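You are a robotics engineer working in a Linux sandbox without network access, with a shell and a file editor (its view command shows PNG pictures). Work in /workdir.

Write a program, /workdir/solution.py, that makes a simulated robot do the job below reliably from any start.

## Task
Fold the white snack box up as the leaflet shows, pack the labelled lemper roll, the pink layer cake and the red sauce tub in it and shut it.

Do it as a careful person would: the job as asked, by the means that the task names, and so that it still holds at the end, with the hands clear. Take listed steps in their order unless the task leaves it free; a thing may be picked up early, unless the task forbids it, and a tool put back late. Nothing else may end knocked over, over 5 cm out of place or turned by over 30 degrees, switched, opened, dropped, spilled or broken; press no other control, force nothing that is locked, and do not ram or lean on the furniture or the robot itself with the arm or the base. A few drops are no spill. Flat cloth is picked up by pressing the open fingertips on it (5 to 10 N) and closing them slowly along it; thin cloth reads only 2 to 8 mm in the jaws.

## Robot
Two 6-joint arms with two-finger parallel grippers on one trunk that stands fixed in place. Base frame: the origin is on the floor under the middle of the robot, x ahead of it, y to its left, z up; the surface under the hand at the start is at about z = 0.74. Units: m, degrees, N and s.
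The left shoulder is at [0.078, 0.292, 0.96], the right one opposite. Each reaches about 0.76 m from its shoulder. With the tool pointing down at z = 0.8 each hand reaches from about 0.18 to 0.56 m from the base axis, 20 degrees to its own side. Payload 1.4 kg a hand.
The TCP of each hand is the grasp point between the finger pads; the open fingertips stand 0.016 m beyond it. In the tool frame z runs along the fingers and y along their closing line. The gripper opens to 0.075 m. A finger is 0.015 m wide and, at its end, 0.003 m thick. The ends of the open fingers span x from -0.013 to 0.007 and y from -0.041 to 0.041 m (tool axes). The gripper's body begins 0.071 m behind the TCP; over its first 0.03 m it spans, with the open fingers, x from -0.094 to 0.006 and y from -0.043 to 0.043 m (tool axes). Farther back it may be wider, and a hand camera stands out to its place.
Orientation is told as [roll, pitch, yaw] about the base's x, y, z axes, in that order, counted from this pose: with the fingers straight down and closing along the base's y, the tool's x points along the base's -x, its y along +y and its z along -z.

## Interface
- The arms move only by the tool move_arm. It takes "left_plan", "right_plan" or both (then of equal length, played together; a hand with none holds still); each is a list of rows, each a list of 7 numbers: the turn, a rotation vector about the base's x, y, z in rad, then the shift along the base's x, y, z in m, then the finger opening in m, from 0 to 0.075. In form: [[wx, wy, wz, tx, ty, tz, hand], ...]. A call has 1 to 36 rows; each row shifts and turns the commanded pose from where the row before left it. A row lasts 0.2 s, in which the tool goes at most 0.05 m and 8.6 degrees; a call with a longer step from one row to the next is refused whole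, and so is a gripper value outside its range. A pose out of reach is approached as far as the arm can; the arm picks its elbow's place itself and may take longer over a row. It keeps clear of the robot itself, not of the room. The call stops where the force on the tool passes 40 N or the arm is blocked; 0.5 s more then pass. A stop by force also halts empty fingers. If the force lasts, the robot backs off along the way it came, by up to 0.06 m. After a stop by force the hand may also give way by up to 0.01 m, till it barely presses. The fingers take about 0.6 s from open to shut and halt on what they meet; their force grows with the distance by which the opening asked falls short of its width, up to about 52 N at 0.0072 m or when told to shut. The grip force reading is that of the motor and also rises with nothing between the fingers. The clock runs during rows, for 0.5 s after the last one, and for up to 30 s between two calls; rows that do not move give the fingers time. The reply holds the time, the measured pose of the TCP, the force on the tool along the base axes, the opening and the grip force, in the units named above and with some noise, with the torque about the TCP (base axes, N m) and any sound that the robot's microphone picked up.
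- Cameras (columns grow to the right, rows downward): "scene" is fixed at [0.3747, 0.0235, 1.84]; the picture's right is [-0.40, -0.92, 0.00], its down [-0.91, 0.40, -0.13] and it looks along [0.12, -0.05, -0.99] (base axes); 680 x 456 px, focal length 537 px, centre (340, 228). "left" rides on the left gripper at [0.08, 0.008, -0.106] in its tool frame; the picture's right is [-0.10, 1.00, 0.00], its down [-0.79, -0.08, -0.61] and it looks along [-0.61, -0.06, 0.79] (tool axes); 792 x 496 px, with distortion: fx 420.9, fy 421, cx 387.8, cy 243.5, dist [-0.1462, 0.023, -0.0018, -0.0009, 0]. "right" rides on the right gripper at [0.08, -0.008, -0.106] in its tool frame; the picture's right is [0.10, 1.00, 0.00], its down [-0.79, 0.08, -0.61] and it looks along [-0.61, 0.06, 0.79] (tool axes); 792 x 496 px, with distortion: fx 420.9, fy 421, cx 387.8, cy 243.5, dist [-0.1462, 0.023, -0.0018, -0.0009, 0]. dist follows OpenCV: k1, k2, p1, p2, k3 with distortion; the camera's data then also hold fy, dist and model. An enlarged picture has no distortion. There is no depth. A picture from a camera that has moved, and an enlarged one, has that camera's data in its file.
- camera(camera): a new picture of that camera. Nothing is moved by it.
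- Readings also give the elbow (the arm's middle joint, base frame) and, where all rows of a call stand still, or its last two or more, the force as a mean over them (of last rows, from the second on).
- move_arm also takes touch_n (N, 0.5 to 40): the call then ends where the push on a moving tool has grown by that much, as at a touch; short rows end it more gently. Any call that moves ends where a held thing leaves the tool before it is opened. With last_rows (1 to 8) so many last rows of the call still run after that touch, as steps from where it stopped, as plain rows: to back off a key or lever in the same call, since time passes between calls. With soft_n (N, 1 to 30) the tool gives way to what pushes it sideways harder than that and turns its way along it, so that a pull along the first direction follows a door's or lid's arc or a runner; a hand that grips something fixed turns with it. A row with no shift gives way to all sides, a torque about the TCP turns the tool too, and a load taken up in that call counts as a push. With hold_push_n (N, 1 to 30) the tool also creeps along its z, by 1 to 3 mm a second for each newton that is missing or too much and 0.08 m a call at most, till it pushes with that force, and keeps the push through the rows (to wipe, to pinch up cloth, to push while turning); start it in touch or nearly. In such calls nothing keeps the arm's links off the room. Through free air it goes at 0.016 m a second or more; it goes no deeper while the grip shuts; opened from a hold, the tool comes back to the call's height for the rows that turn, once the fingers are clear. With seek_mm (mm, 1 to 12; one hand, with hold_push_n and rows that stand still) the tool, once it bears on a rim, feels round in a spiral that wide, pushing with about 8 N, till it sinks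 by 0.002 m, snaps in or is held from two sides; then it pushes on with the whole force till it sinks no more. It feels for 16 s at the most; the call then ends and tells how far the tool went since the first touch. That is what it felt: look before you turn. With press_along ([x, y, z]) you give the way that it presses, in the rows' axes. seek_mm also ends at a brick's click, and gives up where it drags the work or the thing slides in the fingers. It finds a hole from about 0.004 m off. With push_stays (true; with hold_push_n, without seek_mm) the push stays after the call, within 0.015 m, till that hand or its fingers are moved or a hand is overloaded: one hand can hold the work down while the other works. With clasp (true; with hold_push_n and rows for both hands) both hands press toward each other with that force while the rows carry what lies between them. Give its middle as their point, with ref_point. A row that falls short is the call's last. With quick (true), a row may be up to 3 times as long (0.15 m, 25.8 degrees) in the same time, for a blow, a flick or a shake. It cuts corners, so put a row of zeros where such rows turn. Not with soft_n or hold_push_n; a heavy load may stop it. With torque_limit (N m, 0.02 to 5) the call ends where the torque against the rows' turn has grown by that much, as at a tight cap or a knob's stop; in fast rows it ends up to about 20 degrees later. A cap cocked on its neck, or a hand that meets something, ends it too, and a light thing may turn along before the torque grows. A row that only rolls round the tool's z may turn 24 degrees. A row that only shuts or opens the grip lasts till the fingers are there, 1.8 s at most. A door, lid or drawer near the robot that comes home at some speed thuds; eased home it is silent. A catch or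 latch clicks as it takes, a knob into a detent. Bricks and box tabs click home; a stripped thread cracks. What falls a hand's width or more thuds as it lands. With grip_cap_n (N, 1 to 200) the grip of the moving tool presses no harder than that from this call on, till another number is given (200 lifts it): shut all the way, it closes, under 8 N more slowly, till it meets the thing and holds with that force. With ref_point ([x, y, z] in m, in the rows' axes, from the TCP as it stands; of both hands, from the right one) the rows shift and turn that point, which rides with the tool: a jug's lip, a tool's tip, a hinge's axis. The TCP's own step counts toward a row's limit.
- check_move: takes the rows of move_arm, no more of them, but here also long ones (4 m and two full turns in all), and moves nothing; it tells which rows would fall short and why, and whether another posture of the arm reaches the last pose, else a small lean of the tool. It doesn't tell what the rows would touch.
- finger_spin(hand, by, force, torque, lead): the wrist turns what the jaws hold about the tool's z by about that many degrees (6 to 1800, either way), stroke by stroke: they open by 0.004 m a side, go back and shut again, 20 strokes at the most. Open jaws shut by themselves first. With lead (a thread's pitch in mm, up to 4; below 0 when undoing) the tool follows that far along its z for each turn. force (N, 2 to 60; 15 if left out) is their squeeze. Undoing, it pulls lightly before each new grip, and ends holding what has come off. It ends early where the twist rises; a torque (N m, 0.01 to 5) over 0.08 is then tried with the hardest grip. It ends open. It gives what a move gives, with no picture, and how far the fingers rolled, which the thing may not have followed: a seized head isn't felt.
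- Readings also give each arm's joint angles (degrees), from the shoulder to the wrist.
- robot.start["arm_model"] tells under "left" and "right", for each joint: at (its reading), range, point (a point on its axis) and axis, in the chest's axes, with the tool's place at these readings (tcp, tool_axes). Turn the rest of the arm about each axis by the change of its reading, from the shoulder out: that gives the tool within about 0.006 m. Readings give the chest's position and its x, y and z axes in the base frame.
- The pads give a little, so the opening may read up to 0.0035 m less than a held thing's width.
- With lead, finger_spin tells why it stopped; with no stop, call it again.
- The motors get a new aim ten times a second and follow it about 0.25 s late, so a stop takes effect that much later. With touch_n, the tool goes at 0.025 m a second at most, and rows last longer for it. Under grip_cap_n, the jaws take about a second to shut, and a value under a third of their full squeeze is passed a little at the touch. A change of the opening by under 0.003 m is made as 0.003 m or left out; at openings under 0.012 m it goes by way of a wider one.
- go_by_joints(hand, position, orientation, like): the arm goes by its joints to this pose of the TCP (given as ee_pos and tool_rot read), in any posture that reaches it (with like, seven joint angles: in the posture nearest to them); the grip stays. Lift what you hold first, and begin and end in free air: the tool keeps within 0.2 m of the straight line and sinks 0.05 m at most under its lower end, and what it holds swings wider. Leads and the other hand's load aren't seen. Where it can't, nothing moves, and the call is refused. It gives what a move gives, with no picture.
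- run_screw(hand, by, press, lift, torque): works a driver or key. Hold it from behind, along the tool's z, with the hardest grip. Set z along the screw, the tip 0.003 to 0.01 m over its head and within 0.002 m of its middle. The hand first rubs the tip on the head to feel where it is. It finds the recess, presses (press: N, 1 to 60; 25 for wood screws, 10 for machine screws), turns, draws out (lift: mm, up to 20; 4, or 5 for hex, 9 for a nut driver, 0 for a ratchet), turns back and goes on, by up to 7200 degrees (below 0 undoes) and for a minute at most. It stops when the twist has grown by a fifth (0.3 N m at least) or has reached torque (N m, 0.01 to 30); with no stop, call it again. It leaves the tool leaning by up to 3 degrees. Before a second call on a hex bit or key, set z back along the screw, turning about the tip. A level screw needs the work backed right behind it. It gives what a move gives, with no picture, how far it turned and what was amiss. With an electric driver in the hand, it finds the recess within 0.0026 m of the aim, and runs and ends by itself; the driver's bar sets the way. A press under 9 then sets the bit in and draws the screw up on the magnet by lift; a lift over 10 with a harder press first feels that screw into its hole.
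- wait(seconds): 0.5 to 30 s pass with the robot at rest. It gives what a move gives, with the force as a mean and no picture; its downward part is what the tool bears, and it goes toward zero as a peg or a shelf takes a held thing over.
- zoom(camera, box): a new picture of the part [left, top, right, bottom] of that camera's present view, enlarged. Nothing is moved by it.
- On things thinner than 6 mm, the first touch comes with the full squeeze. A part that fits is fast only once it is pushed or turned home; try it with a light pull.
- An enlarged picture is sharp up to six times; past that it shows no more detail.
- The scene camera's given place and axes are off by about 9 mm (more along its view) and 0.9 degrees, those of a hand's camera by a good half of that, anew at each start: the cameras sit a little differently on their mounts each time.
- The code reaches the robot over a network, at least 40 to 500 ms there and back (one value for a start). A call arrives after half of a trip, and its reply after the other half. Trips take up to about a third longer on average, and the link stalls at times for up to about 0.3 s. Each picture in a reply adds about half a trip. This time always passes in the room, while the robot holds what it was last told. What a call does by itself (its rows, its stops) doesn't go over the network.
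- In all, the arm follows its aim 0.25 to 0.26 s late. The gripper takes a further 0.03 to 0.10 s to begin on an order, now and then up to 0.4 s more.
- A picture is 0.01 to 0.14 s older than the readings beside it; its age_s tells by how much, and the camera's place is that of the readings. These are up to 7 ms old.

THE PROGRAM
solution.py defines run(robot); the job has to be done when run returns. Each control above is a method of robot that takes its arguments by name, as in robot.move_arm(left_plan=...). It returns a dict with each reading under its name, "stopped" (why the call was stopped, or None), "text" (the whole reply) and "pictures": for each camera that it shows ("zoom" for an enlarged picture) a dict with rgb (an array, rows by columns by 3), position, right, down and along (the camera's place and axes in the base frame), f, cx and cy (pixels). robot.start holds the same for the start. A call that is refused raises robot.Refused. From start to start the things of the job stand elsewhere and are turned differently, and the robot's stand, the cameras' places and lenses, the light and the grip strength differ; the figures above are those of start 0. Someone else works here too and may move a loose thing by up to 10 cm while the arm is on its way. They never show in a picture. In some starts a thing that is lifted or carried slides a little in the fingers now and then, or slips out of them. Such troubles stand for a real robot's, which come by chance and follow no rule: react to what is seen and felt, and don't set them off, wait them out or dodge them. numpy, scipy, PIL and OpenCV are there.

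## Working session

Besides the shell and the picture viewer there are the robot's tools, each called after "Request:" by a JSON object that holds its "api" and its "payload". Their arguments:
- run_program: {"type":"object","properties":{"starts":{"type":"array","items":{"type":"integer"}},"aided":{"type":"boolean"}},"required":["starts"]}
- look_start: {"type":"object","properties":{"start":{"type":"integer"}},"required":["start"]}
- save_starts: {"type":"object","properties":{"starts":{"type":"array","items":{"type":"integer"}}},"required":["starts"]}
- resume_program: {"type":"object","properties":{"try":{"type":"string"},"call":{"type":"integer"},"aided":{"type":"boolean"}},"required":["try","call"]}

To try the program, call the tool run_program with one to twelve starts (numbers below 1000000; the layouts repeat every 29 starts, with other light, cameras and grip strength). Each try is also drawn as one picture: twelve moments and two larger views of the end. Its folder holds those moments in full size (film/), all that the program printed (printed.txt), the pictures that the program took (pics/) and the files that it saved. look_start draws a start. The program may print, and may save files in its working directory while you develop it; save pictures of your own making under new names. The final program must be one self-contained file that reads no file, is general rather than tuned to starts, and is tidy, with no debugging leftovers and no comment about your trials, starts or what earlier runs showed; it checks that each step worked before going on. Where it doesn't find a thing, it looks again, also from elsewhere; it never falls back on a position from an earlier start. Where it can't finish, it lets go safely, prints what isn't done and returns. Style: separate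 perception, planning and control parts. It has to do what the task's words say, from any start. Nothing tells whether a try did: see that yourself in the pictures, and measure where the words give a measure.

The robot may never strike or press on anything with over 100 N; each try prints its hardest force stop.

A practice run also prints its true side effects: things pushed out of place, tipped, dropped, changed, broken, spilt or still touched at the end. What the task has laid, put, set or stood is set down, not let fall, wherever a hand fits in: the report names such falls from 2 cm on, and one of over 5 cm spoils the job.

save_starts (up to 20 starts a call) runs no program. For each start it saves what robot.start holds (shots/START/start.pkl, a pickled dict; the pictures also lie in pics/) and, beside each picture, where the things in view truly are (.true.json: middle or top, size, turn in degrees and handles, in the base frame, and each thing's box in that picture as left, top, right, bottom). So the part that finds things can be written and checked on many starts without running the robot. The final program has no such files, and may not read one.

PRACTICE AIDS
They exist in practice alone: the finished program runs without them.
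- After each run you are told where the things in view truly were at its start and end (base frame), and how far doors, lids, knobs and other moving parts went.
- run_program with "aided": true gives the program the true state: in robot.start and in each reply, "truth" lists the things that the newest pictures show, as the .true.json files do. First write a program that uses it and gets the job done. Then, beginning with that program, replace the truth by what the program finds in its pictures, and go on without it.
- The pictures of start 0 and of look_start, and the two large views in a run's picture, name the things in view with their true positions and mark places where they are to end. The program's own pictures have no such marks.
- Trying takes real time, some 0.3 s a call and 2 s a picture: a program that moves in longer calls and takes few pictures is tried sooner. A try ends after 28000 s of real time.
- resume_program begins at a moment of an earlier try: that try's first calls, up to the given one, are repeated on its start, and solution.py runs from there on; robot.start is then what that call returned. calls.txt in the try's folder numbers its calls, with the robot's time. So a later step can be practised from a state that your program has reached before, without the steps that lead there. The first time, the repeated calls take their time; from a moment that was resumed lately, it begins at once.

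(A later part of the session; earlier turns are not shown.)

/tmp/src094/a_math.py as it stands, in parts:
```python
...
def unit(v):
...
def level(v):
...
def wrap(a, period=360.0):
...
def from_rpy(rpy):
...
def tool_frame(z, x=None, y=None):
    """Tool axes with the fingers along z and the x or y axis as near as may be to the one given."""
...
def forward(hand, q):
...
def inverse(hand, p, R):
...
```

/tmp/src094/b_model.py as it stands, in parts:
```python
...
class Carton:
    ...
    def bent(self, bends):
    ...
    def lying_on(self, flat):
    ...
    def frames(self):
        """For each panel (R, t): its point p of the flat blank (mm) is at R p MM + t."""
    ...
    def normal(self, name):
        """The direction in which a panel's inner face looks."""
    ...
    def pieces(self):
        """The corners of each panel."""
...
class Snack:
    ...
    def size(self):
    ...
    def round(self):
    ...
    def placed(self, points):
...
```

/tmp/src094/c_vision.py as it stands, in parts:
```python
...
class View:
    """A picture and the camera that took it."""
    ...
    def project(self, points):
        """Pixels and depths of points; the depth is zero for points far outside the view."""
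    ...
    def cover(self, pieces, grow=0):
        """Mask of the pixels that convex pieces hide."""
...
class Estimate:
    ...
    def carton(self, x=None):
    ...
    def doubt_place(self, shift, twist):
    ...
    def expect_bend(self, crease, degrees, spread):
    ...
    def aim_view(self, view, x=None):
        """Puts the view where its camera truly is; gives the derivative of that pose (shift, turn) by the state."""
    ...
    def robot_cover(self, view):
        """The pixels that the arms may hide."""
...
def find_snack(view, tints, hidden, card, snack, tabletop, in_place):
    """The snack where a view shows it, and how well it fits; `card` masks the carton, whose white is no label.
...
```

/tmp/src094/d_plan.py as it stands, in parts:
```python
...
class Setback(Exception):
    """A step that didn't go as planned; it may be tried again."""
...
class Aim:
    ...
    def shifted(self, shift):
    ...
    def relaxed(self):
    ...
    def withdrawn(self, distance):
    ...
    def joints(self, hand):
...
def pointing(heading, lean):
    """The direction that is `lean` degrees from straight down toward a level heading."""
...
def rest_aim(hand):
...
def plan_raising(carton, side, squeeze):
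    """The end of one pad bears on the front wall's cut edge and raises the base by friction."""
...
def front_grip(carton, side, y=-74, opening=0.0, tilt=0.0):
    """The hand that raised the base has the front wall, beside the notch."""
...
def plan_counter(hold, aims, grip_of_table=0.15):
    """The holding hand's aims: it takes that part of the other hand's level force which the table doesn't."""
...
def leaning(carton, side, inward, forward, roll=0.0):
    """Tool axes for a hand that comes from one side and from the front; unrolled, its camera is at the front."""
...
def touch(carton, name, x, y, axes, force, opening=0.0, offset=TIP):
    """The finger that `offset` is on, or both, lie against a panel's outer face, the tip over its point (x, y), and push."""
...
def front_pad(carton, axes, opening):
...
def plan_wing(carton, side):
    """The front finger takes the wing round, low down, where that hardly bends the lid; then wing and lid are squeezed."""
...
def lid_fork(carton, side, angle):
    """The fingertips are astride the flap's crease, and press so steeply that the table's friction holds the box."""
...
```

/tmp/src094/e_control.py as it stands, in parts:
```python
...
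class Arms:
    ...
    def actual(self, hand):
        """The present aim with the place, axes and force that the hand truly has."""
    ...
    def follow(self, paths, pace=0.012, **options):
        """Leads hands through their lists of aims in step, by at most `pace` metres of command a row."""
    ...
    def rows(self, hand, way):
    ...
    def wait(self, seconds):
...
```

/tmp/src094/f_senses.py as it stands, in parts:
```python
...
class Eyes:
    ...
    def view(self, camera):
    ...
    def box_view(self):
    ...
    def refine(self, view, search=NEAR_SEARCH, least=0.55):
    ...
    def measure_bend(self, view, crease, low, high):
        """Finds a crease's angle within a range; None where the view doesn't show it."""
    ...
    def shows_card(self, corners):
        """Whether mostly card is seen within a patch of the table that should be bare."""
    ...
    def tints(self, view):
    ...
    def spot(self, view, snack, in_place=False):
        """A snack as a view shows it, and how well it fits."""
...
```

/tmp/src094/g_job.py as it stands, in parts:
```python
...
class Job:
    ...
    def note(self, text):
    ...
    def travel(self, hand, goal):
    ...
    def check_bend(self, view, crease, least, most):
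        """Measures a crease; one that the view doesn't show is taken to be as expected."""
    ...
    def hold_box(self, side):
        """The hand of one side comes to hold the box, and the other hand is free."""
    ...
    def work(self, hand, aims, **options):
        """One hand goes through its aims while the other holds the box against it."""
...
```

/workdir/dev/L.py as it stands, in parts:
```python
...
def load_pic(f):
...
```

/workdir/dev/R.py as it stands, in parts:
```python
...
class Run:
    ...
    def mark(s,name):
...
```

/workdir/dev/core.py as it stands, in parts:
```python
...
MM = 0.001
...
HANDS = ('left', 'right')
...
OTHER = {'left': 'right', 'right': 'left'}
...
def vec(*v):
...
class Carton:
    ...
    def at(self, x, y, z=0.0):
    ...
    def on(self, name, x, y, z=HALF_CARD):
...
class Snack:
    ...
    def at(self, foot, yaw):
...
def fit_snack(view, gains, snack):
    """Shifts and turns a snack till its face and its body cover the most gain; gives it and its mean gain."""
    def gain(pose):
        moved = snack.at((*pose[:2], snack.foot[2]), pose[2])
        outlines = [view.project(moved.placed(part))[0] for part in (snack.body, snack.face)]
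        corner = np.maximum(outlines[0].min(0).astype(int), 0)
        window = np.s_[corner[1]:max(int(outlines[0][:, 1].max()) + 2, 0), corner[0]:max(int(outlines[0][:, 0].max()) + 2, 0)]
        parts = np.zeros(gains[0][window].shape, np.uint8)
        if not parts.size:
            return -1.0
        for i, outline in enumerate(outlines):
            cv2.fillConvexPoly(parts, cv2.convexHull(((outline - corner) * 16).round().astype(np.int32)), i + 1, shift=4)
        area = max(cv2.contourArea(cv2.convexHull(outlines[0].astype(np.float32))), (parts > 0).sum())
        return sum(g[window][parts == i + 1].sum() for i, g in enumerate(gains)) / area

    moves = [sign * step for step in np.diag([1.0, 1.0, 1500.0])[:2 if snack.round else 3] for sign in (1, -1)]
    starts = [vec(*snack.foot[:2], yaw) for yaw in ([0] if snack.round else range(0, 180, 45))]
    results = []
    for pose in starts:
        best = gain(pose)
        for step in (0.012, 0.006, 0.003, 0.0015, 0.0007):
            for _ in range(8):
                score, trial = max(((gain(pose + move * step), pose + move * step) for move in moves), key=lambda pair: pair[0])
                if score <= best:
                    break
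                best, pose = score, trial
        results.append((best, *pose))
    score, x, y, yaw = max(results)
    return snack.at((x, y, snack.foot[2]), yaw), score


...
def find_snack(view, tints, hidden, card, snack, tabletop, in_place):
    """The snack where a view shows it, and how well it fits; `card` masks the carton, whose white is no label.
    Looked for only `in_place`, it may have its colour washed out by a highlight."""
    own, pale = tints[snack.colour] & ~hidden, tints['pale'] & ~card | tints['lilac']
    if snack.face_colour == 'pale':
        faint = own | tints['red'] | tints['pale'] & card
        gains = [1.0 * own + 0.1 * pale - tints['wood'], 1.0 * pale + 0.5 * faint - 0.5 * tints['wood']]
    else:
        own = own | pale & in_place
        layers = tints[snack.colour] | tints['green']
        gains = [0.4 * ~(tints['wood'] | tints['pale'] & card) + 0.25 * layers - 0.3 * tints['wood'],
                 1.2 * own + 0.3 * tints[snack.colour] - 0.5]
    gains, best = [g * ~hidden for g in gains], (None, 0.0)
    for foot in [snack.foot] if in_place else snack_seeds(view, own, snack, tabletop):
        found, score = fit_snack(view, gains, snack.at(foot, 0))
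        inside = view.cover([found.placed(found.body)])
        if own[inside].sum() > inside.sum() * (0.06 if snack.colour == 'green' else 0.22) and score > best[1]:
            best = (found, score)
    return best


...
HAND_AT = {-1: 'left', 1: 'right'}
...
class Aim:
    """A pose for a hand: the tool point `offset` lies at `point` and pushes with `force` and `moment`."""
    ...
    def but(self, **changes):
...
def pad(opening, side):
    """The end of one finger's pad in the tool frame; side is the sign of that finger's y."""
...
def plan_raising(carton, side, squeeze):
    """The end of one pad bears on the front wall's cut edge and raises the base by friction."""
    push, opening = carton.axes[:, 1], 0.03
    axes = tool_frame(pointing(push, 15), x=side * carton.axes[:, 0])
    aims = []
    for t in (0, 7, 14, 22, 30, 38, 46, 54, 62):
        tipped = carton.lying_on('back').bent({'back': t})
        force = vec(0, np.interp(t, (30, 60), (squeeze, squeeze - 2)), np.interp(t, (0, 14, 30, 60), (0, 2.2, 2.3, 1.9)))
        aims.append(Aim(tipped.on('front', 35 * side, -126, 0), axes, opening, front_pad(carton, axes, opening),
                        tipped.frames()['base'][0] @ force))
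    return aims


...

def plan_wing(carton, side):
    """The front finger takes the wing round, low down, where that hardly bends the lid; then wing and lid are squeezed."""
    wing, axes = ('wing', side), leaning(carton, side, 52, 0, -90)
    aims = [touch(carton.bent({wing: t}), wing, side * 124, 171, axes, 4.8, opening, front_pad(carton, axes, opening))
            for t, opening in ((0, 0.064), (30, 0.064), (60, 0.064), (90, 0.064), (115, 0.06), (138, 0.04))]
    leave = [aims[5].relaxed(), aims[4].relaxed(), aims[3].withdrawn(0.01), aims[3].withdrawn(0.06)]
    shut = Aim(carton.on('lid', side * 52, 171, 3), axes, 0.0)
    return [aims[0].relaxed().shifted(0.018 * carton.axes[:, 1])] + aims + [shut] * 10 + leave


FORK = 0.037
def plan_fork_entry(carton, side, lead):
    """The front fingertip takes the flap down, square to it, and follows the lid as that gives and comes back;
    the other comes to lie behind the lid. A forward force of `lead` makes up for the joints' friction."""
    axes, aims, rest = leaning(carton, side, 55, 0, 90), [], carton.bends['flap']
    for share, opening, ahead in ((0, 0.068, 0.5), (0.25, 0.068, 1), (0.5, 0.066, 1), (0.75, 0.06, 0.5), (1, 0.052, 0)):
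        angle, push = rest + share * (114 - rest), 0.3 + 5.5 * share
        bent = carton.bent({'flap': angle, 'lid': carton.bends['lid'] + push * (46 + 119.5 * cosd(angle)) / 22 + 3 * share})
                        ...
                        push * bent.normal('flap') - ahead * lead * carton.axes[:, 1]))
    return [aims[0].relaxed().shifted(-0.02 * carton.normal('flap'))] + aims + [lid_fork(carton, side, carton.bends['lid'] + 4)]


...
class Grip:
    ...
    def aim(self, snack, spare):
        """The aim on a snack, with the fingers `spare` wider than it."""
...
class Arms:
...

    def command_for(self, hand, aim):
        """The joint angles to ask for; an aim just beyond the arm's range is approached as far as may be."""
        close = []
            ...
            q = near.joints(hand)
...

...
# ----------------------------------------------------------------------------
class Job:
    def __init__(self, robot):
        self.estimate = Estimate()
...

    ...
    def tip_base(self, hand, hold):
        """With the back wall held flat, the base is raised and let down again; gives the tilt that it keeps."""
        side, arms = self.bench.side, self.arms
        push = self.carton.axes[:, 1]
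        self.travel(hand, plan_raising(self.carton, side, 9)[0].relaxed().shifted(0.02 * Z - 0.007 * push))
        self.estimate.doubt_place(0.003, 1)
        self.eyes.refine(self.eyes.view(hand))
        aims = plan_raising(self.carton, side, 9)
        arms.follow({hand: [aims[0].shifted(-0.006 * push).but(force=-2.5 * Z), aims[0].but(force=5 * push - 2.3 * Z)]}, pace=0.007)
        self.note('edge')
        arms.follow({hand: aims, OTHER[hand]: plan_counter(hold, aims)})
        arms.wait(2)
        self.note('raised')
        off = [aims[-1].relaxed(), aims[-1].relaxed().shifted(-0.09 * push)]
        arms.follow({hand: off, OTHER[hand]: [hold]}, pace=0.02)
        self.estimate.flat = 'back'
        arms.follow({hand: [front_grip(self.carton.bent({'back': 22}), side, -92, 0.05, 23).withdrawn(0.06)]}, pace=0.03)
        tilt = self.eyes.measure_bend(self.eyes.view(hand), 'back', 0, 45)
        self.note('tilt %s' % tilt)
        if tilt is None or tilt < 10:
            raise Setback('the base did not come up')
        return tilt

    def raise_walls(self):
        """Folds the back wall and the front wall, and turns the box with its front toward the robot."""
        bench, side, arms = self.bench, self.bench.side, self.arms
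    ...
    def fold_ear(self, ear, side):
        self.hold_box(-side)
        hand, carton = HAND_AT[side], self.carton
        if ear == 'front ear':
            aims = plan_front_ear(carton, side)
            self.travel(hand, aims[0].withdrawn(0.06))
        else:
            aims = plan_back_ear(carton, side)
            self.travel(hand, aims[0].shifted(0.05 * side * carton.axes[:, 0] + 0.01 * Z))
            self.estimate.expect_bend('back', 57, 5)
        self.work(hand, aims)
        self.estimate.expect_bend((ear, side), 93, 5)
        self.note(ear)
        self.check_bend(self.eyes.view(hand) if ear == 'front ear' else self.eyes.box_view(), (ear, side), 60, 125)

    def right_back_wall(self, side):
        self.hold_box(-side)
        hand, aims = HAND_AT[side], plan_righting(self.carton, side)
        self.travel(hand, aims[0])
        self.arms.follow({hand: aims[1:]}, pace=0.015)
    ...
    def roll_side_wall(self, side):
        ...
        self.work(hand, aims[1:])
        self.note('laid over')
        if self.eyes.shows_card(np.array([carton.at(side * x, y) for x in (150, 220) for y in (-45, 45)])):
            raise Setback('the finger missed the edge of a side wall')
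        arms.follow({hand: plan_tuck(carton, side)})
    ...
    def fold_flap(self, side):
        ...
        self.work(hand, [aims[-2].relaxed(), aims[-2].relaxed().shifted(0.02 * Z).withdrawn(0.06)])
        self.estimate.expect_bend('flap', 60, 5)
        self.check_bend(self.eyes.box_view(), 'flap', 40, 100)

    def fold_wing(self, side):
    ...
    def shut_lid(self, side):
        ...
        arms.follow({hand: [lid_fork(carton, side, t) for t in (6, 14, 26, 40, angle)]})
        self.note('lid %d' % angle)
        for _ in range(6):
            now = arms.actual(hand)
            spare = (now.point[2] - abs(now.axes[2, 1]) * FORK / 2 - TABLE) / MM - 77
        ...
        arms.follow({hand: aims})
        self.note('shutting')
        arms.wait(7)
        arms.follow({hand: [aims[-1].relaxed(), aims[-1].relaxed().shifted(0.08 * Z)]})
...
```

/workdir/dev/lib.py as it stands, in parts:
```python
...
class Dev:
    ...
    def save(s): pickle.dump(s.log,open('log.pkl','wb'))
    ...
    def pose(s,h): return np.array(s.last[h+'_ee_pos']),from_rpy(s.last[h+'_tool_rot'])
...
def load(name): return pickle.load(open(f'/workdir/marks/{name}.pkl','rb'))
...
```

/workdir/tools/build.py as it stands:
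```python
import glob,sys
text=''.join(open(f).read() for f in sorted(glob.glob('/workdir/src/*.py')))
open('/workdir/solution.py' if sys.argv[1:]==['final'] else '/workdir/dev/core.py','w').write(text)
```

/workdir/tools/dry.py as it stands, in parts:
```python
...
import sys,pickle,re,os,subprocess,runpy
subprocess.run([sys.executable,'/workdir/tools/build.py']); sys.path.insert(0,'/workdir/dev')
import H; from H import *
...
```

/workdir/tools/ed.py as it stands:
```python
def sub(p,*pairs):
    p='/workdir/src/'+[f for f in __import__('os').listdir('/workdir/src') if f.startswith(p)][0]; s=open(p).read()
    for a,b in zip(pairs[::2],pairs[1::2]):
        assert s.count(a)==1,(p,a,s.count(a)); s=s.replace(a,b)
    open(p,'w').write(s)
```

```bash
cd /workdir
cat > /tmp/e.py <<'EOF'
import sys; sys.path.insert(0,'/workdir/tools')
from ed import sub
sub('d','''def plan_wing(carton, side):
    """The front finger takes the wing round, low down, where that hardly bends the lid; then wing and lid are squeezed."""
    wing, axes = ('wing', side), leaning(carton, side, 52, 0, -90)
    aims = [touch(carton.bent({wing: t}), wing, side * 124, 171, axes, 4.8, opening, front_pad(carton, axes, opening))
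            for t, opening in ((0, 0.064), (30, 0.064), (60, 0.064), (90, 0.064), (115, 0.06), (138, 0.04))]
    leave = [aims[5].relaxed(), aims[4].relaxed(), aims[3].withdrawn(0.01), aims[3].withdrawn(0.06)]
    shut = Aim(carton.on('lid', side * 52, 171, 3), axes, 0.0)
    return [aims[0].relaxed().shifted(0.018 * carton.axes[:, 1])] + aims + [shut] * 10 + leave
''','''def plan_wing(carton, side, peak):
    """The front finger takes the wing round, low down, where that hardly bends the lid, and with the force `peak` where
    the crease resists most; then wing and lid are squeezed together. Gives the push, the squeeze and the way out."""
    wing, axes = ('wing', side), leaning(carton, side, 52, 0, -90)
    stations = ((0, 2.5, 0.064), (15, 5, 0.064), (28, peak, 0.064), (32, peak, 0.064), (45, peak - 0.5, 0.064),
                (60, peak - 1.2, 0.064), (90, 5, 0.064), (115, 4.8, 0.06), (138, 4.8, 0.04))
    aims = [touch(carton.bent({wing: t}), wing, side * 129, 175, axes, push, opening, front_pad(carton, axes, opening))
            for t, push, opening in stations]
    shut = Aim(carton.on('lid', side * 52, 173, 3), axes, 0.0)
    leave = [aims[-1].relaxed(), aims[-2].relaxed(), aims[-3].withdrawn(0.01), aims[-3].withdrawn(0.06)]
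    return [aims[0].relaxed().shifted(0.018 * carton.axes[:, 1])] + aims, [shut] * 10, leave
''',
'''    return [aims[0].relaxed().shifted(-0.02 * carton.normal('flap'))] + aims + [lid_fork(carton, side, carton.bends['lid'] + 4)]
''','''    return [aims[0].relaxed().shifted(-0.02 * carton.normal('flap'))] + aims
''',
'''    """The end of one pad bears on the front wall's cut edge and raises the base by friction."""
    push, opening = carton.axes[:, 1], 0.03
    axes = tool_frame(pointing(push, 15), x=side * carton.axes[:, 0])
    aims = []
    for t in (0, 7, 14, 22, 30, 38, 46, 54, 62):
        tipped = carton.lying_on('back').bent({'back': t})
        force = vec(0, np.interp(t, (30, 60), (squeeze, squeeze - 2)), np.interp(t, (0, 14, 30, 60), (0, 2.2, 2.3, 1.9)))
        aims.append(Aim(tipped.on('front', 35 * side, -126, 0), axes, opening, front_pad(carton, axes, opening),
                        tipped.frames()['base'][0] @ force))
    return aims
''','''    """The end of one pad bears on the front wall's cut edge and raises the base by friction. An edge that is
    off the table already is taken farther up the pad."""
    push, opening, start = carton.axes[:, 1], 0.03, max(carton.bends['back'], 0)
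    axes = tool_frame(pointing(push, 15), x=side * carton.axes[:, 0])
    offset = front_pad(carton, axes, opening) - min(2 * start, 4) * MM * Z
    aims = []
    for t in np.linspace(start, 62, 9):
        tipped = carton.lying_on('back').bent({'back': t})
        lift = np.interp(t, (start, start + 14, 45, 60), (0, 2.2, 2.15, 1.9))
        force = vec(0, np.interp(t, (30, 60), (squeeze, squeeze - 2)), lift)
        aims.append(Aim(tipped.on('front', 35 * side, -126, 0), axes, opening, offset, tipped.frames()['base'][0] @ force))
    return aims
''')
sub('g','''        side, arms = self.bench.side, self.arms
        push = self.carton.axes[:, 1]
        self.travel(hand, plan_raising(self.carton, side, 9)[0].relaxed().shifted(0.02 * Z - 0.007 * push))
        self.estimate.doubt_place(0.003, 1)
        self.eyes.refine(self.eyes.view(hand))
        aims = plan_raising(self.carton, side, 9)
        arms.follow({hand: [aims[0].shifted(-0.006 * push).but(force=-2.5 * Z), aims[0].but(force=5 * push - 2.3 * Z)]}, pace=0.007)
        self.note('edge')
        arms.follow({hand: aims, OTHER[hand]: plan_counter(hold, aims)})
        arms.wait(2)
        self.note('raised')
        off = [aims[-1].relaxed(), aims[-1].relaxed().shifted(-0.09 * push)]
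        arms.follow({hand: off, OTHER[hand]: [hold]}, pace=0.02)
        self.estimate.flat = 'back'
        arms.follow({hand: [front_grip(self.carton.bent({'back': 22}), side, -92, 0.05, 23).withdrawn(0.06)]}, pace=0.03)
        tilt = self.eyes.measure_bend(self.eyes.view(hand), 'back', 0, 45)
        self.note('tilt %s' % tilt)
        if tilt is None or tilt < 10:
            raise Setback('the base did not come up')
        return tilt
''','''        side, arms = self.bench.side, self.arms
        push = self.carton.axes[:, 1]
        self.estimate.flat = 'back'
        for squeeze in SQ:
            self.travel(hand, plan_raising(self.carton, side, squeeze)[0].relaxed().shifted(0.02 * Z - 0.007 * push))
            self.estimate.doubt_place(0.003, 1)
            self.eyes.refine(self.eyes.view(hand))
            aims, down = plan_raising(self.carton, side, squeeze), -2.4 * Z * (self.carton.bends['back'] < 2)
            arms.follow({hand: [aims[0].shifted(-0.006 * push).but(force=down), aims[0].but(force=5 * push + down)]}, pace=0.007)
            self.note('edge')
            arms.follow({hand: aims, OTHER[hand]: plan_counter(hold, aims)})
            arms.wait(2)
            self.note('raised')
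            off = [aims[-1].relaxed(), aims[-1].relaxed().shifted(-0.09 * push)]
            arms.follow({hand: off, OTHER[hand]: [hold]}, pace=0.02)
            arms.follow({hand: [front_grip(self.carton.bent({'back': 22}), side, -92, 0.05, 23).withdrawn(0.06)]}, pace=0.03)
            tilt = self.eyes.measure_bend(self.eyes.view(hand), 'back', 0, 45)
            self.note('tilt %s' % tilt)
            if tilt is not None and tilt > 18.5:
                return tilt
        self.estimate.flat = 'base'
        raise Setback('the base did not come up')
''',
'''class Job:
''','''SQ = (9.5, 10.5, 11.5, 11.5)


class Job:
''',
'''        if self.eyes.shows_card(np.array([carton.at(side * x, y) for x in (150, 220) for y in (-45, 45)])):
''','''        beside = np.array([carton.at(side * x, y) for x in (150, 220) for y in (-45, 45)])
        if arms.lag(hand)[2] < -0.003 and self.eyes.shows_card(beside):
''',
'''        self.estimate.expect_bend('flap', 60, 5)
        self.check_bend(self.eyes.box_view(), 'flap', 40, 100)
''','''        self.check_bend(self.eyes.box_view(), 'flap', 40, 66)
        self.estimate.expect_bend('flap', 62, 2)
''',
'''        self.hold_box(-side)
        hand, aims = HAND_AT[side], plan_wing(self.carton, side)
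        self.travel(hand, aims[0].withdrawn(0.04))
        self.work(hand, aims[:7])
        self.note('wing pushed')
        self.work(hand, aims[7:-4], grip_cap_n=20)
        self.note('wing squeezed')
        self.work(hand, aims[-4:])
        self.estimate.expect_bend(('wing', side), 90, 4)
        self.check_bend(self.eyes.view(hand), ('wing', side), 65, 120)
''','''        """The wing has come round if the fingers then shut on two layers of card."""
        hand = HAND_AT[side]
        for peak in (6.7, 7.5, 8.3):
            self.hold_box(-side)
            push, squeeze, leave = plan_wing(self.carton, side, peak)
            self.travel(hand, push[0].withdrawn(0.04))
            self.work(hand, push)
            self.note('wing pushed')
            self.work(hand, squeeze, grip_cap_n=20)
            self.note('wing squeezed')
            folded = self.arms.opening(hand) > 0.0048
            self.work(hand, leave)
            self.estimate.expect_bend(('wing', side), *((90, 2) if folded else (15, 12)))
            if folded:
                return
        raise Setback('a wing of the lid did not come round')
''',
'''            self.work(hand, aims)
            self.note('astride')
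            now = self.arms.actual(hand)
            if abs(now.point[2] - aims[-1].point[2] + 0.004) < 0.016:
                return
            self.work(hand, [now.relaxed().but(opening=0.068), aims[0]])
''','''            self.work(hand, aims)
            self.note('entered lag %s' % (self.arms.lag(hand) @ self.carton.axes * 1e3).round())
            if np.linalg.norm(self.arms.lag(hand)) < 0.06:
                self.work(hand, [lid_fork(self.carton, side, self.carton.bends['lid'] + 4)])
                self.note('astride lag %s' % (self.arms.lag(hand) @ self.carton.axes * 1e3).round())
                if abs(self.arms.lag(hand)[2] + 0.004) < 0.016 and self.arms.opening(hand) < FORK + 0.004:
                    return
            self.work(hand, [self.arms.actual(hand).relaxed().but(opening=0.068), aims[0]])
''',
'''        self.note('lid %d' % angle)
        for _ in range(6):
''','''        self.note('lid %d lag %.0f' % (angle, arms.lag(hand)[2] * 1e3))
        if arms.lag(hand)[2] > 0.05:
            raise Setback('the lid does not go down')
        for _ in range(6):
''',
'''        self.note('shutting')
''','''        self.note('shutting lag %.0f' % (arms.lag(hand)[2] * 1e3))
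        if arms.lag(hand)[2] > 0.01:
            raise Setback('the lid does not go home')
''',
'''        self.note('laid over')
''','''        self.note('laid over lag %.0f' % (arms.lag(hand)[2] * 1e3))
''')
sub('e','''    def command_for(self, hand, aim):
''','''    def lag(self, hand):
        """Where the hand truly is, as seen from its aim."""
        return self.actual(hand).point - self.aim[hand].point

    def command_for(self, hand, aim):
''')
EOF
python3 /tmp/e.py && python3 tools/build.py; for s in 119 140; do echo "== $s"; grep -E "snacks|seen|gripped|setback|trouble|set down" runs/094_start$s/log.txt | sed -E 's/\[[0-9]+[slr] [^]]*\]//g; s/ box d\([^)]*\)//; s/ open.*//; s/tilt(None|0.0|0)//g' | cut -c1-150 | head -16; done
```

```text
== 119
== 0 find the box and the snacks
#26 snacks [0.86, 0.88, 0.92] roll at [460 319] err(-8,-8,-2) z0  cake at [229 192] err(-9,-4,0) z0   tub at [ 331 -390] err(-15,-11,0) z0 
#29 snacks [0.86] roll at [460 319] err(-9,-9,2) z0 
#31 seen 0.83
#33 seen 0.81 roll at [460 319] err(-8,-5,-0) z0 
#35 gripped roll at [461 321] err(-7,-8,-1) z0 
#37 set down roll at [370 318] err(84,-5,-61) z1 tilt1
#40 snacks [0.82] roll at [370 318] err(-9,-8,-0) z0 
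#43 snacks [0.9] cake at [229 192] err(-9,-5,0) z0 
#45 seen 0.66
#45 setback: the layer cake is not where it was r(-240,-135,61)F(-0,-1,-1)o68 | 
#50 snacks [0.9] cake at [229 192] err(-9,-4,0) z0 
#52 seen 0.67
#52 setback: the layer cake is not where it was r(-241,-128,62)F(-0,-0,-0)o68 | 
#57 snacks [0.89] cake at [229 192] err(-9,-4,-1) z0 
#59 seen 0.67
== 140
== 0 find the box and the snacks
#26 snacks [0.67, 0.84, 0.84] roll at [509 155] err(12,-22,-14) z0  cake at [685  34] err(5,-21,-0) z0   tub at [ 491 -540] err(-11,-14,0) z0 
#29 snacks [0.78] roll at [509 155] err(9,-16,-1) z0 
#31 seen 0.87 roll at [486 131] err(32,8,2) z0 
#33 seen 0.86 roll at [464 108] err(35,12,-0) z0 
#33 setback: the lemper roll is not where it was r(97,-229,189)F(0,0,1)o75 | 
#38 snacks [0.8] roll at [464 108] err(8,-14,-2) z0 
#40 seen 0.86
#42 seen 0.86 roll at [464 108] err(6,-15,-3) z0 
#44 gripped roll at [465 108] err(5,-16,-2) z0 
#46 set down roll at [559 348] err(-89,-256,79) z0 
#49 snacks [0.77] roll at [559 348] err(14,-19,-1) z0 
#52 snacks [0.84] cake at [685  34] err(4,-20,-0) z0 
#54 seen 0.58
#56 seen 0.50 cake at [685  34] err(-8,-21,-7) z0 
#58 gripped cake at [701  41] err(-27,-28,-23) z0 
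```

```bash
cd /workdir; cat dev/L.py | head -40; ls runs/094_start119/pics | grep -v json | sed -n '20,32p' | tr '\n' ' '; sed -n '44,46p' runs/094_start119/calls.txt | cut -c1-200; python3 -c "
import json,glob; f=sorted(glob.glob('runs/094_start119/pics/*right.json'))[-1]; print(f, list(json.load(open(f))))"; grep -E "seen|setback" runs/094_start140/log.txt | sed -E 's/\[[0-9]+[slr] [^]]*\]//g; s/ box d\([^)]*\)//; s/ open.*//; s/tilt(None|0.0|0)//g' | cut -c1-90 | sed -n '8,18p'
```

```text
"""offline: everything in src plus helpers"""
import glob,json,pickle,sys,time,subprocess
from PIL import Image
subprocess.run([sys.executable,'/workdir/tools/build.py'])
from core import *
exec(open('/workdir/dev/fit0.py').read())
sys.path.insert(0,'/workdir/tools')
from montage import montage
np.set_printoptions(precision=3,suppress=True,linewidth=200)
def load_pic(f):
    p=json.load(open(f.replace('.png','.json'))); p['rgb']=np.array(Image.open(f).convert('RGB')); return p
def sketch(carton,aims,looks=((0,0,-1),(1,0,0),(0,1,0)),centre=None,scale=700,size=(440,400),extra=()):
    """orthographic views; looks are in the carton's frame"""
    ims=[]; c=carton.at(0,0,90) if centre is None else centre
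    shapes=[(np.column_stack([PANELS[n].hull,np.full(len(PANELS[n].hull),1.5)])*MM@R.T+t,(235,225,180)) for n,(R,t) in carton.frames().items()]
    for h,a in aims.items():
        if a.joints(h) is not None: shapes+=[(p,(120,160,255) if h=='left' else (255,140,120)) for p in robot_pieces(h,a.joints(h),a.opening)]
    shapes+=[(p,(100,220,100)) for p in extra]
    for d in looks:
        d=carton.axes@unit(d); r=carton.axes[:,0] if abs(d[2])>0.95 else unit(np.cross(d,Z)); dn=np.cross(d,r); im=np.full((size[1],size[0],3),255,np.uint8)
        for pts,col in sorted(shapes,key=lambda s:-(s[0].mean(0)@d)):
            hull=cv2.convexHull((np.column_stack([(pts-c)@r,(pts-c)@dn])*scale+np.array(size)/2).round().astype(np.int32))
            o=im.copy(); cv2.fillConvexPoly(o,hull,col); im=cv2.addWeighted(o,0.55,im,0.45,0); cv2.polylines(im,[hull],True,(40,40,40),1,cv2.LINE_AA)
        ims.append(im)
    return ims
def pcs(h,a,cmd=False):
    q=a.joints(h)
    if q is None: return None
    if cmd: q=q+a.torques(h,q)*(1/JOINT_STIFFNESS+JOINT_GIVE)
    return robot_pieces(h,q,a.opening)
def cgap(h,a,C,without=(),fingers=True):
    p=pcs(h,a)
    return -99 if p is None else gap(p if fingers else p[2:],carton_points(C,without))*1e3
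def tgap(h,a):
    p=pcs(h,a)
    return -99 if p is None else (np.vstack(p[2:])[:,2].min()-TABLE)*1e3
def agap(l,r,cmd=False):
    a,b=pcs('left',l,cmd),pcs('right',r,cmd)
    return -99 if a is None or b is None else gap(a,piece_points(b),0.12)*1e3
def xmin(h,a,cmd=True):
032_zoom.png 033_zoom.png 035_left.png 037_left.png 047_zoom.png 048_scene.png 049_zoom.png 050_zoom.png 053_right.png 057_scene.png 058_zoom.png 059_zoom.png 062_right.png 44 58.3 s move_arm
45 58.4 s camera
46 60.5 s move_arm
runs/094_start119/pics/269_right.json ['position', 'right', 'down', 'along', 'f', 'cx', 'cy', 'fy', 'dist', 'model', 'age_s']
#58 setback: the layer cake is not in the fingers | 
#65 seen 0.53
#67 seen 0.59 cake at [701  41] err(-0,-19,-0) z0 
#67 setback: the layer cake is not where it was r(99,-227,188)F(-0,0,1)o75 | 
#74 seen 0.53
#76 seen 0.59 cake at [701  41] err(-0,-18,-0) z0 
#76 setback: the layer cake is not where it was r(99,-228,188)F(-0,0,1)o75 | 
#83 seen 0.53
#85 seen 0.59 cake at [701  41] err(1,-18,1) z0 
#85 setback: the layer cake is not where it was r(99,-228,188)F(-0,0,1)o75 | 
#92 seen 0.52
```

```bash
cd /workdir; cat > dev/spots.py <<'EOF'
from L import *
def hand_view(m,f,opening):
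    """a View from a saved hand picture, with the estimate of mark m"""
    J=m['J']; hand='left' if 'left' in f else 'right'; st=m['start']; p0=st['pictures'][hand]; pic=load_pic(f)
    ax=lambda p:np.column_stack([p['right'],p['down'],p['along']])
    R0=from_rpy(st[hand+'_tool_rot']); t0=np.array(st[hand+'_ee_pos']); Rc=R0.T@ax(p0); tc=(np.array(p0['position'])-t0)@R0
    u,_,vt=np.linalg.svd(ax(pic)@Rc.T); R=u@vt; q=inverse(hand,np.array(pic['position'])-R@tc,R)
    js={h:rest_aim(h).joints(h) for h in HANDS}; js[hand]=q
    v=View(pic,hand,js,{h:opening for h in HANDS}); J.estimate.aim_view(v); return v
def overlay(v,*snacks,crop=None):
    im=v.rgb.copy()
    for s,c in zip(snacks,[(0,0,255),(255,255,0),(0,255,0)]):
        if s is not None:
            for part in (s.body,s.face): cv2.polylines(im,[cv2.convexHull(v.project(s.placed(part))[0].round().astype(np.int32))],True,c,1,cv2.LINE_AA)
    c=v.project(snacks[0].placed(snacks[0].body))[0].mean(0).astype(int); c=np.clip(c,(170,130),(792-170,496-130))
    return im[c[1]-130:c[1]+130,c[0]-170:c[0]+170]
def tintim(J,v,snack):
    t=J.eyes.tints(v); im=np.zeros_like(v.rgb)
    for k,c in dict(pale=(255,255,255),wood=(120,90,40),pink=(255,100,200),red=(255,0,0),green=(0,200,0),lilac=(150,150,255)).items(): im[t[k]]=c
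    im[J.estimate.robot_cover(v)]//=3
    c=v.project(snack.placed(snack.body))[0].mean(0).astype(int); c=np.clip(c,(170,130),(792-170,496-130))
    return im[c[1]-130:c[1]+130,c[0]-170:c[0]+170]
EOF
cat > /tmp/s.py <<'EOF'
import sys; sys.path.insert(0,'/workdir/dev')
from spots import *
ims=[]
for st,fs in (('119',['053_right']),('140',None)):
    m=pickle.load(open(f'/workdir/runs/094_start{st}/0.pkl','rb')); J=m['J']; sn=J.loose['layer cake']
    if fs is None:
        al=[f.split('/')[-1][:-4] for f in sorted(glob.glob(f'/workdir/runs/094_start{st}/pics/*.png')) if 'left' in f or 'right' in f]; print(al[10:24]); fs=[a for a in al if 58<int(a[:3])<72][:2]
    for f in fs:
        v=hand_view(m,f'/workdir/runs/094_start{st}/pics/{f}.png',0.068); seen,sc=J.eyes.spot(v,sn,True)
        print(st,f,sc,(seen.foot-sn.foot)*1e3,wrap(seen.yaw-sn.yaw,180),'cam',(v.place-sn.foot)*1e3)
        ims+=[overlay(v,sn,seen),tintim(J,v,sn)]
Image.fromarray(np.vstack([np.hstack(ims[0::2]),np.hstack(ims[1::2])])).save('/workdir/view/a.png')
EOF
rm -f view/a.png; python3 /tmp/s.py
```

```text
119 053_right 0.6588427701330928 [-28.5  16.5   0. ] 12.300000000000011 cam [ 161.079 -112.571   73.793]
['029_left', '030_right', '035_left', '038_left', '046_left', '049_left', '065_right', '067_right', '079_left', '081_left', '089_left', '092_left', '100_left', '103_left']
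140 065_right 0.5786923199744533 [-12.   -0.7   0. ] -6.75 cam [-181.764 -104.121   74.202]
140 067_right 0.502289239204935 [-15.7  -0.7   0. ] -11.25 cam [-180.951  -73.814   51.011]
```

View /workdir/view/a.png

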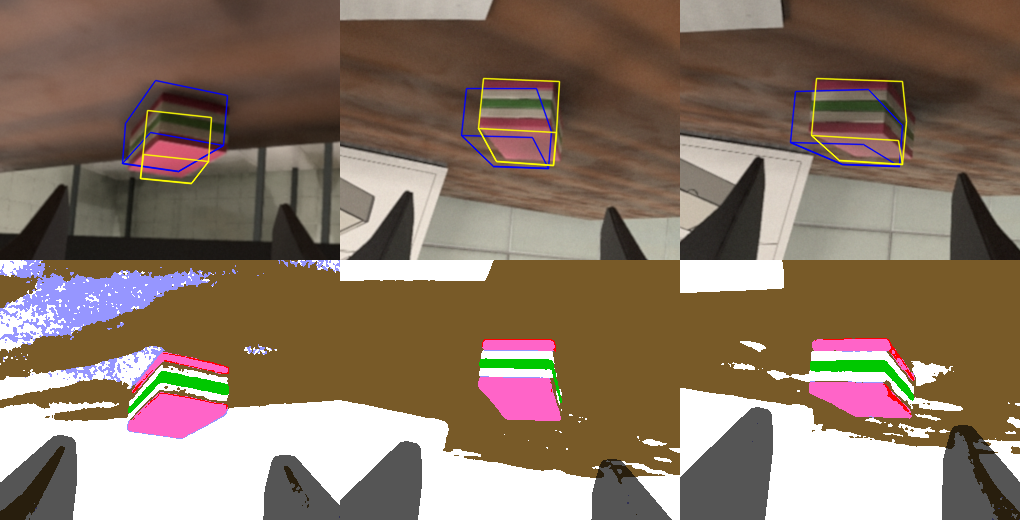

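```bash
cd /workdir; cat > tools/spotset.py <<'EOF'
"""collects the hand views of picks from runs into /tmp/spots.pkl"""
import sys,re,os; sys.path.insert(0,'/workdir/dev')
from spots import *
out=[]
for d in sorted(sum((glob.glob('/workdir/runs/%s_*'%r) for r in sys.argv[1:]),[])):
    if not os.path.exists(d+'/0.pkl') or not os.path.exists(d+'/log.txt'): continue
    calls=[l.split() for l in open(d+'/calls.txt') if l[0].isdigit()]; cams=[int(c[0]) for c in calls if c[3] in('camera','zoom')]
    pics=[f for f in sorted(glob.glob(d+'/pics/*.png')) if not f.split('/')[-1].startswith('000')]
    if len(pics)!=len(cams): print('skip',d,len(pics),len(cams)); continue
    pic=dict(zip(cams,pics)); mark=None; n=0; moved=False; used=set()
    for l in open(d+'/log.txt'):
        if l.startswith('MARK'): mark=pickle.load(open('%s/%s.pkl'%(d,l.split()[1]),'rb')); used=set()
        g=re.search(r'#(\d+) seen',l)
        if g and mark:
            f=pic[int(g.group(1))]; J=mark['J']; v=hand_view(mark,f,0.07); p=forward(v.camera,v.joints[v.camera])[0]
            sn=min(J.loose.values(),key=lambda s:np.linalg.norm(s.foot-p),default=None)
            if sn is None or np.linalg.norm(sn.foot-p)>0.11 or sum(k==sn.name for k,_ in used)>=2: continue
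            used.add((sn.name,f)); v.openings[v.camera]=min(0.075,sn.size[0]+0.036)
            t=mark['things'].get({'lemper roll':'labelled lemper roll','layer cake':'pink layer cake','sauce tub':'red sauce tub'}[sn.name]); at=re.search(sn.name[-4:].strip()+r' at \[ *(-?\d+) +(-?\d+)\]',l)
            if at and t and np.hypot(*(np.array(at.groups(),float)-np.array(t['centre'][:2])*1e3))>3: used|={(sn.name,1),(sn.name,2)}; continue
            out.append(dict(f=f[14:],view=v,snack=sn,tints=J.eyes.tints(v),hidden=J.estimate.robot_cover(v),card=v.cover(J.carton.pieces(),2),table=J.tabletop,true=t))
for o in out: o['view'].shade=None; o['tints']={k:np.packbits(m) for k,m in o['tints'].items()}
pickle.dump(out,open('/tmp/spots.pkl','wb')); print(len(out))
EOF
cat > tools/spoteval.py <<'EOF'
import sys; sys.path.insert(0,'/workdir/dev')
from spots import *
D=pickle.load(open('/tmp/spots.pkl','rb')); rows=[]; ims=[]
for o in D:
    v,sn=o['view'],o['snack']; tints={k:np.unpackbits(m).reshape(496,792)>0 for k,m in o['tints'].items()}
    seen,sc=find_snack(v,tints,o['hidden'],o['card'],sn,o['table'],True); d=sn.foot-v.place; el=np.degrees(np.arctan2(-d[2],np.hypot(*d[:2]))); a=unit(level(d))
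    e=(seen.foot-sn.foot)*1e3 if seen else vec(99,99,99); r=(SNACKS.index(next(s for s in SNACKS if s.name==sn.name)),el,e@a,e@np.cross(Z,a),e[2],0 if sn.round or not seen else wrap(seen.yaw-o['true']['yaw'],180),sc); rows.append(r)
    if abs(r[2])>9 or abs(r[3])>9 or abs(r[5])>9 or sc<0.45:
        print(o['f'].replace('/pics',''),sn.name[-4:],np.array(r[1:]).round(1)); ims.append(overlay(v,sn,seen))
R=np.array(rows)
for k in range(3):
    for lo,hi in((0,32),(32,90)):
        S=R[(R[:,0]==k)&(R[:,1]>=lo)&(R[:,1]<hi)]
        if len(S): print(SNACKS[k].name,(lo,hi),len(S),'mean',S[:,2:].mean(0).round(1),'sd',S[:,2:].std(0).round(1),'min score %.2f'%S[:,6].min())
if ims:
    ims=[cv2.resize(i,None,fx=0.7,fy=0.7,interpolation=cv2.INTER_AREA) for i in ims[:15]]; ims+=[ims[0]*0]*(-len(ims)%5); Image.fromarray(np.vstack([np.hstack(ims[i:i+5]) for i in range(0,len(ims),5)])).save('/workdir/view/a.png')
EOF
python3 tools/spotset.py 077 082 093 094 2>&1 | tail -5; time python3 tools/spoteval.py
```

```text
372
077_start32/359_right.png  tub [38.2 11.  -2.4  0.   0.   0.9]
077_start37/291_left.png cake [35.8  4.2 -9.2  0.  -2.1  0.8]
077_start37/306_right.png  tub [40.5  9.   0.1  0.   0.   0.9]
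077_start37/308_right.png  tub [38.3  9.   0.2  0.   0.   0.9]
077_start51/255_left.png roll [40.5  3.4 10.9  0.   2.8  0.9]
077_start51/270_left.png cake [39.7 -6.4 11.8  0.   3.5  0.8]
077_start51/272_left.png cake [34.7 -7.9 11.7  0.   3.5  0.7]
077_start51/287_right.png  tub [39.7  8.5 13.8  0.   0.   0.9]
077_start51/289_right.png  tub [37.1  8.9 14.3  0.   0.   0.8]
077_start55/282_left.png cake [36.2 -2.4  9.8  0.   2.5  0.8]
077_start56/276_right.png  tub [35.4 -2.4 -9.5  0.   0.   0.9]
082_start61/078_right.png cake [20.8 34.9  1.8  0.  -0.8  0.7]
082_start61/080_right.png cake [18.9 41.1  5.3  0.   1.5  0.7]
082_start61/340_right.png  tub [36.4  9.8 -4.4  0.   0.   0.9]
082_start82/054_right.png cake [20.2 -9.6  6.   0.  -5.9  0.6]
082_start82/056_right.png cake [ 16.6 -12.4   9.    0.   -7.    0.6]
082_start82/288_right.png cake [ 39.3  -1.1 -13.4   0.   -3.2   0.8]
082_start82/290_right.png cake [ 35.5  -1.1 -13.1   0.   -2.2   0.8]
082_start85/294_right.png  tub [ 39.9  -2.3 -11.3   0.    0.    0.9]
082_start85/296_right.png  tub [ 36.5  -2.9 -11.1   0.    0.    0.8]
093_start111/050_right.png cake [19.5 -9.3  4.9  0.  -7.   0.6]
093_start111/052_right.png cake [ 15.1 -18.1   7.1   0.  -11.5   0.5]
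093_start63/255_right.png cake [42.9 18.4 -3.9  0.  -0.1  0.8]
093_start63/257_right.png cake [40.2 20.5 -2.2  0.   0.   0.8]
093_start64/033_left.png roll [49.9  0.5  9.8  0.   2.4  0.9]
093_start64/226_left.png roll [43.1  7.8  9.2  0.   1.6  0.9]
093_start64/228_left.png roll [40.9  5.6 11.   0.   2.8  0.9]
093_start64/245_left.png cake [39.3 -6.5  9.2  0.   1.4  0.8]
093_start64/247_left.png cake [35.  -8.2 11.3  0.   1.4  0.7]
093_start64/264_right.png  tub [39.6  5.3  9.8  0.   0.   0.9]
093_start90/051_right.png cake [21.  34.7  4.9  0.  -0.6  0.7]
093_start90/053_right.png cake [18.8 42.9  7.7  0.   0.3  0.7]
094_start119/053_right.png cake [20.6 32.8  2.8  0.  12.8  0.7]
094_start119/062_right.png cake [20.  33.2  4.5  0.  15.   0.7]
094_start140/065_right.png cake [ 19.5 -10.8   5.4   0.   -7.    0.6]
094_start140/067_right.png cake [ 14.6 -14.8   5.3   0.  -11.5   0.5]
094_start69/312_right.png  tub [ 41.    9.1 -10.3   0.    0.    0.9]
094_start69/314_right.png  tub [39.1  7.6 -9.4  0.   0.   0.9]
094_start70/055_right.png cake [41.2 13.9  0.9  0.   0.2  0.8]
094_start70/057_right.png cake [40.5 13.   1.1  0.  -1.   0.8]
lemper roll (0, 32) 5 mean [ 0.5  0.3  0.  -2.7  0.8] sd [1.5 2.6 0.  1.9 0. ] min score 0.82
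lemper roll (32, 90) 139 mean [ 0.2  1.4  0.  -0.3  0.8] sd [2.9 3.2 0.  1.8 0. ] min score 0.61
layer cake (0, 32) 15 mean [ 9.5  4.4  0.  -1.6  0.6] sd [22.8  2.6  0.   7.3  0.1] min score 0.50
layer cake (32, 90) 127 mean [-0.3  0.4  0.  -0.2  0.8] sd [4.  3.8 0.  1.6 0.1] min score 0.64
sauce tub (32, 90) 86 mean [ 1.7 -1.1  0.   0.   0.9] sd [3.8 4.8 0.  0.  0. ] min score 0.76
real	0m18.421s
user	0m17.284s
sys	0m1.288s
```

```bash
cd /workdir; cat > /tmp/e.py <<'EOF'
import sys; sys.path.insert(0,'/workdir/tools')
from ed import sub
sub('c','''    """Shifts and turns a snack till its face and its body cover the most gain; gives it and its mean gain."""
    def gain(pose):
        moved = snack.at((*pose[:2], snack.foot[2]), pose[2])
        outlines = [view.project(moved.placed(part))[0] for part in (snack.body, snack.face)]
        corner = np.maximum(outlines[0].min(0).astype(int), 0)
        window = np.s_[corner[1]:max(int(outlines[0][:, 1].max()) + 2, 0), corner[0]:max(int(outlines[0][:, 0].max()) + 2, 0)]
        parts = np.zeros(gains[0][window].shape, np.uint8)
        if not parts.size:
            return -1.0
        for i, outline in enumerate(outlines):
            cv2.fillConvexPoly(parts, cv2.convexHull(((outline - corner) * 16).round().astype(np.int32)), i + 1, shift=4)
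        area = max(cv2.contourArea(cv2.convexHull(outlines[0].astype(np.float32))), (parts > 0).sum())
        return sum(g[window][parts == i + 1].sum() for i, g in enumerate(gains)) / area

    moves = [sign * step for step in np.diag([1.0, 1.0, 1500.0])[:2 if snack.round else 3] for sign in (1, -1)]
    starts = [vec(*snack.foot[:2], yaw) for yaw in ([0] if snack.round else range(0, 180, 45))]
''','''    """Shifts and turns a snack till its face and its body cover the most gain; gives it and its mean gain.
    It may leave the table a little along the line of sight, for the camera's height is not known exactly."""
    def outlines_at(pose):
        return [view.project(snack.at(pose[:3], pose[3]).placed(part))[0] for part in (snack.body, snack.face)]

    def gain(pose):
        outlines = outlines_at(pose)
        corner = np.maximum(outlines[0].min(0).astype(int), 0)
        window = np.s_[corner[1]:max(int(outlines[0][:, 1].max()) + 2, 0), corner[0]:max(int(outlines[0][:, 0].max()) + 2, 0)]
        parts = np.zeros(gains[0][window].shape, np.uint8)
        if not parts.size:
            return -1.0
        for i, outline in enumerate(outlines):
            cv2.fillConvexPoly(parts, cv2.convexHull(((outline - corner) * 16).round().astype(np.int32)), i + 1, shift=4)
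        return sum(g[window][parts == i + 1].sum() for i, g in enumerate(gains)) / area - ((pose[2] - TABLE) / 0.018) ** 2

    steps = [vec(1, 0, 0, 0), vec(0, 1, 0, 0), vec(*unit(snack.foot - view.place), 0)] + [vec(0, 0, 0, 1500)] * (not snack.round)
    moves = [sign * step for step in steps for sign in (1, -1)]
    starts = [vec(*snack.foot, yaw) for yaw in ([0] if snack.round else range(0, 180, 45))]
    area = np.mean([cv2.contourArea(cv2.convexHull(outlines_at(pose)[0].astype(np.float32))) for pose in starts]) + 1
''',
'''    score, x, y, yaw = max(results)
    return snack.at((x, y, snack.foot[2]), yaw), score
''','''    score, x, y, _, yaw = max(results)
    return snack.at((x, y, TABLE), yaw), score
''',
'''        own = own | pale & in_place
        layers = tints[snack.colour] | tints['green']
        gains = [0.4 * ~(tints['wood'] | tints['pale'] & card) + 0.25 * layers - 0.3 * tints['wood'],
                 1.2 * own + 0.3 * tints[snack.colour] - 0.5]
''','''        layers = own | tints['green'] | tints['red']
        gains = [1.0 * layers + 0.2 * pale - 0.4 * tints['wood'], 1.5 * own + 0.7 * pale * in_place - 0.5]
        own = layers if in_place else own
''')
EOF
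python3 /tmp/e.py; rm -f view/a.png; python3 tools/spoteval.py | grep -v "tub \[\|roll \[\|cake \[[34]"; python3 tools/replay.py 2>&1 | tail -8 | cut -c1-200
```

```text
082_start61/080_right.png cake [18.9  5.5 10.7 -0.  16.1  0.5]
082_start82/056_right.png cake [ 16.6 -10.6   8.9  -0.   -2.5   0.7]
082_start82/288_right.png cake [ 39.3  -3.2 -13.    0.   -2.2   0.8]
082_start82/290_right.png cake [ 35.5  -3.  -13.3   0.   -3.2   0.7]
093_start111/052_right.png cake [ 15.1 -14.7   7.6  -0.   -2.2   0.7]
093_start90/051_right.png cake [21.   7.3  7.2 -0.  15.   0.5]
093_start90/053_right.png cake [ 18.8  -6.3   0.   -0.  -88.5   0.5]
094_start119/062_right.png cake [20.   9.5  3.   0.   0.4  0.6]
094_start140/065_right.png cake [ 19.5 -10.3   6.7   0.   -2.5   0.6]
094_start140/067_right.png cake [ 14.6 -13.8   6.8   0.   -3.7   0.6]
lemper roll (0, 32) 5 mean [-1.4 -0.1  0.  -3.4  0.7] sd [2.5 3.4 0.  3.7 0. ] min score 0.70
lemper roll (32, 90) 139 mean [-0.   1.4 -0.  -0.2  0.8] sd [2.9 3.2 0.  1.6 0.1] min score 0.59
layer cake (0, 32) 15 mean [-2.4  4.4 -0.  -5.5  0.6] sd [ 8.   3.5  0.  23.1  0.1] min score 0.49
layer cake (32, 90) 127 mean [-0.5  0.5  0.  -0.2  0.8] sd [3.7 3.7 0.  1.3 0.1] min score 0.49
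sauce tub (32, 90) 86 mean [ 2.5 -1.1 -0.   0.   0.9] sd [3.5 4.8 0.  0.  0. ] min score 0.76
Traceback (most recent call last):
  File "/workdir/tools/replay.py", line 17, in <module>
    for name,k,m,v in cases(sys.argv[1].split(','),[int(a) for a in sys.argv[2].split(',')]):
                            ~~~~~~~~^^^
IndexError: list index out of range
```

View /workdir/view/a.png

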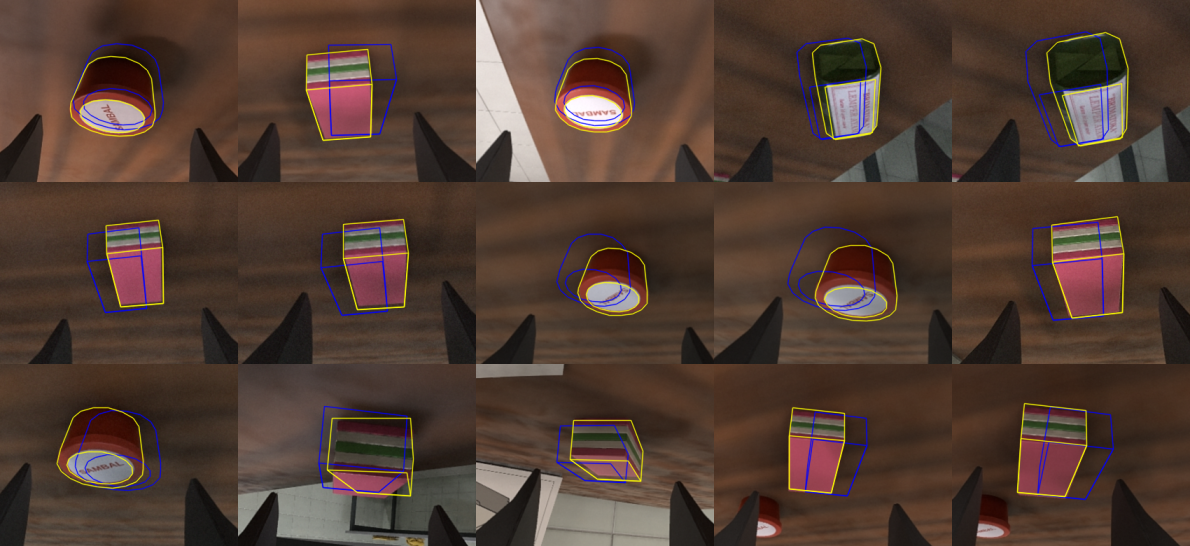

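```bash
cd /workdir; cat > /tmp/s.py <<'EOF'
import sys; sys.path.insert(0,'/workdir/dev')
from spots import *
D=pickle.load(open('/tmp/spots.pkl','rb')); A=[];B=[]
for o in D:
    if any(k in o['f'] for k in ('start90/pics/053','start61/pics/080','start111/pics/052','start119/pics/062')):
        v,sn=o['view'],o['snack']; t={k:np.unpackbits(m).reshape(496,792)>0 for k,m in o['tints'].items()}
        seen,sc=find_snack(v,t,o['hidden'],o['card'],sn,o['table'],True); A.append(overlay(v,sn,seen)[30:230,40:300])
        im=np.zeros_like(v.rgb)
        for k,c in dict(pale=(255,255,255),wood=(120,90,40),pink=(255,100,200),red=(255,0,0),green=(0,200,0),lilac=(150,150,255)).items(): im[t[k]]=c
        im[o['hidden']]//=3; v.rgb=im; B.append(overlay(v,sn,seen)[30:230,40:300])
Image.fromarray(np.vstack([np.hstack(A),np.hstack(B)])).save('/workdir/view/b.png')
EOF
rm -f view/b.png; python3 /tmp/s.py
```

```text
(no output)
```

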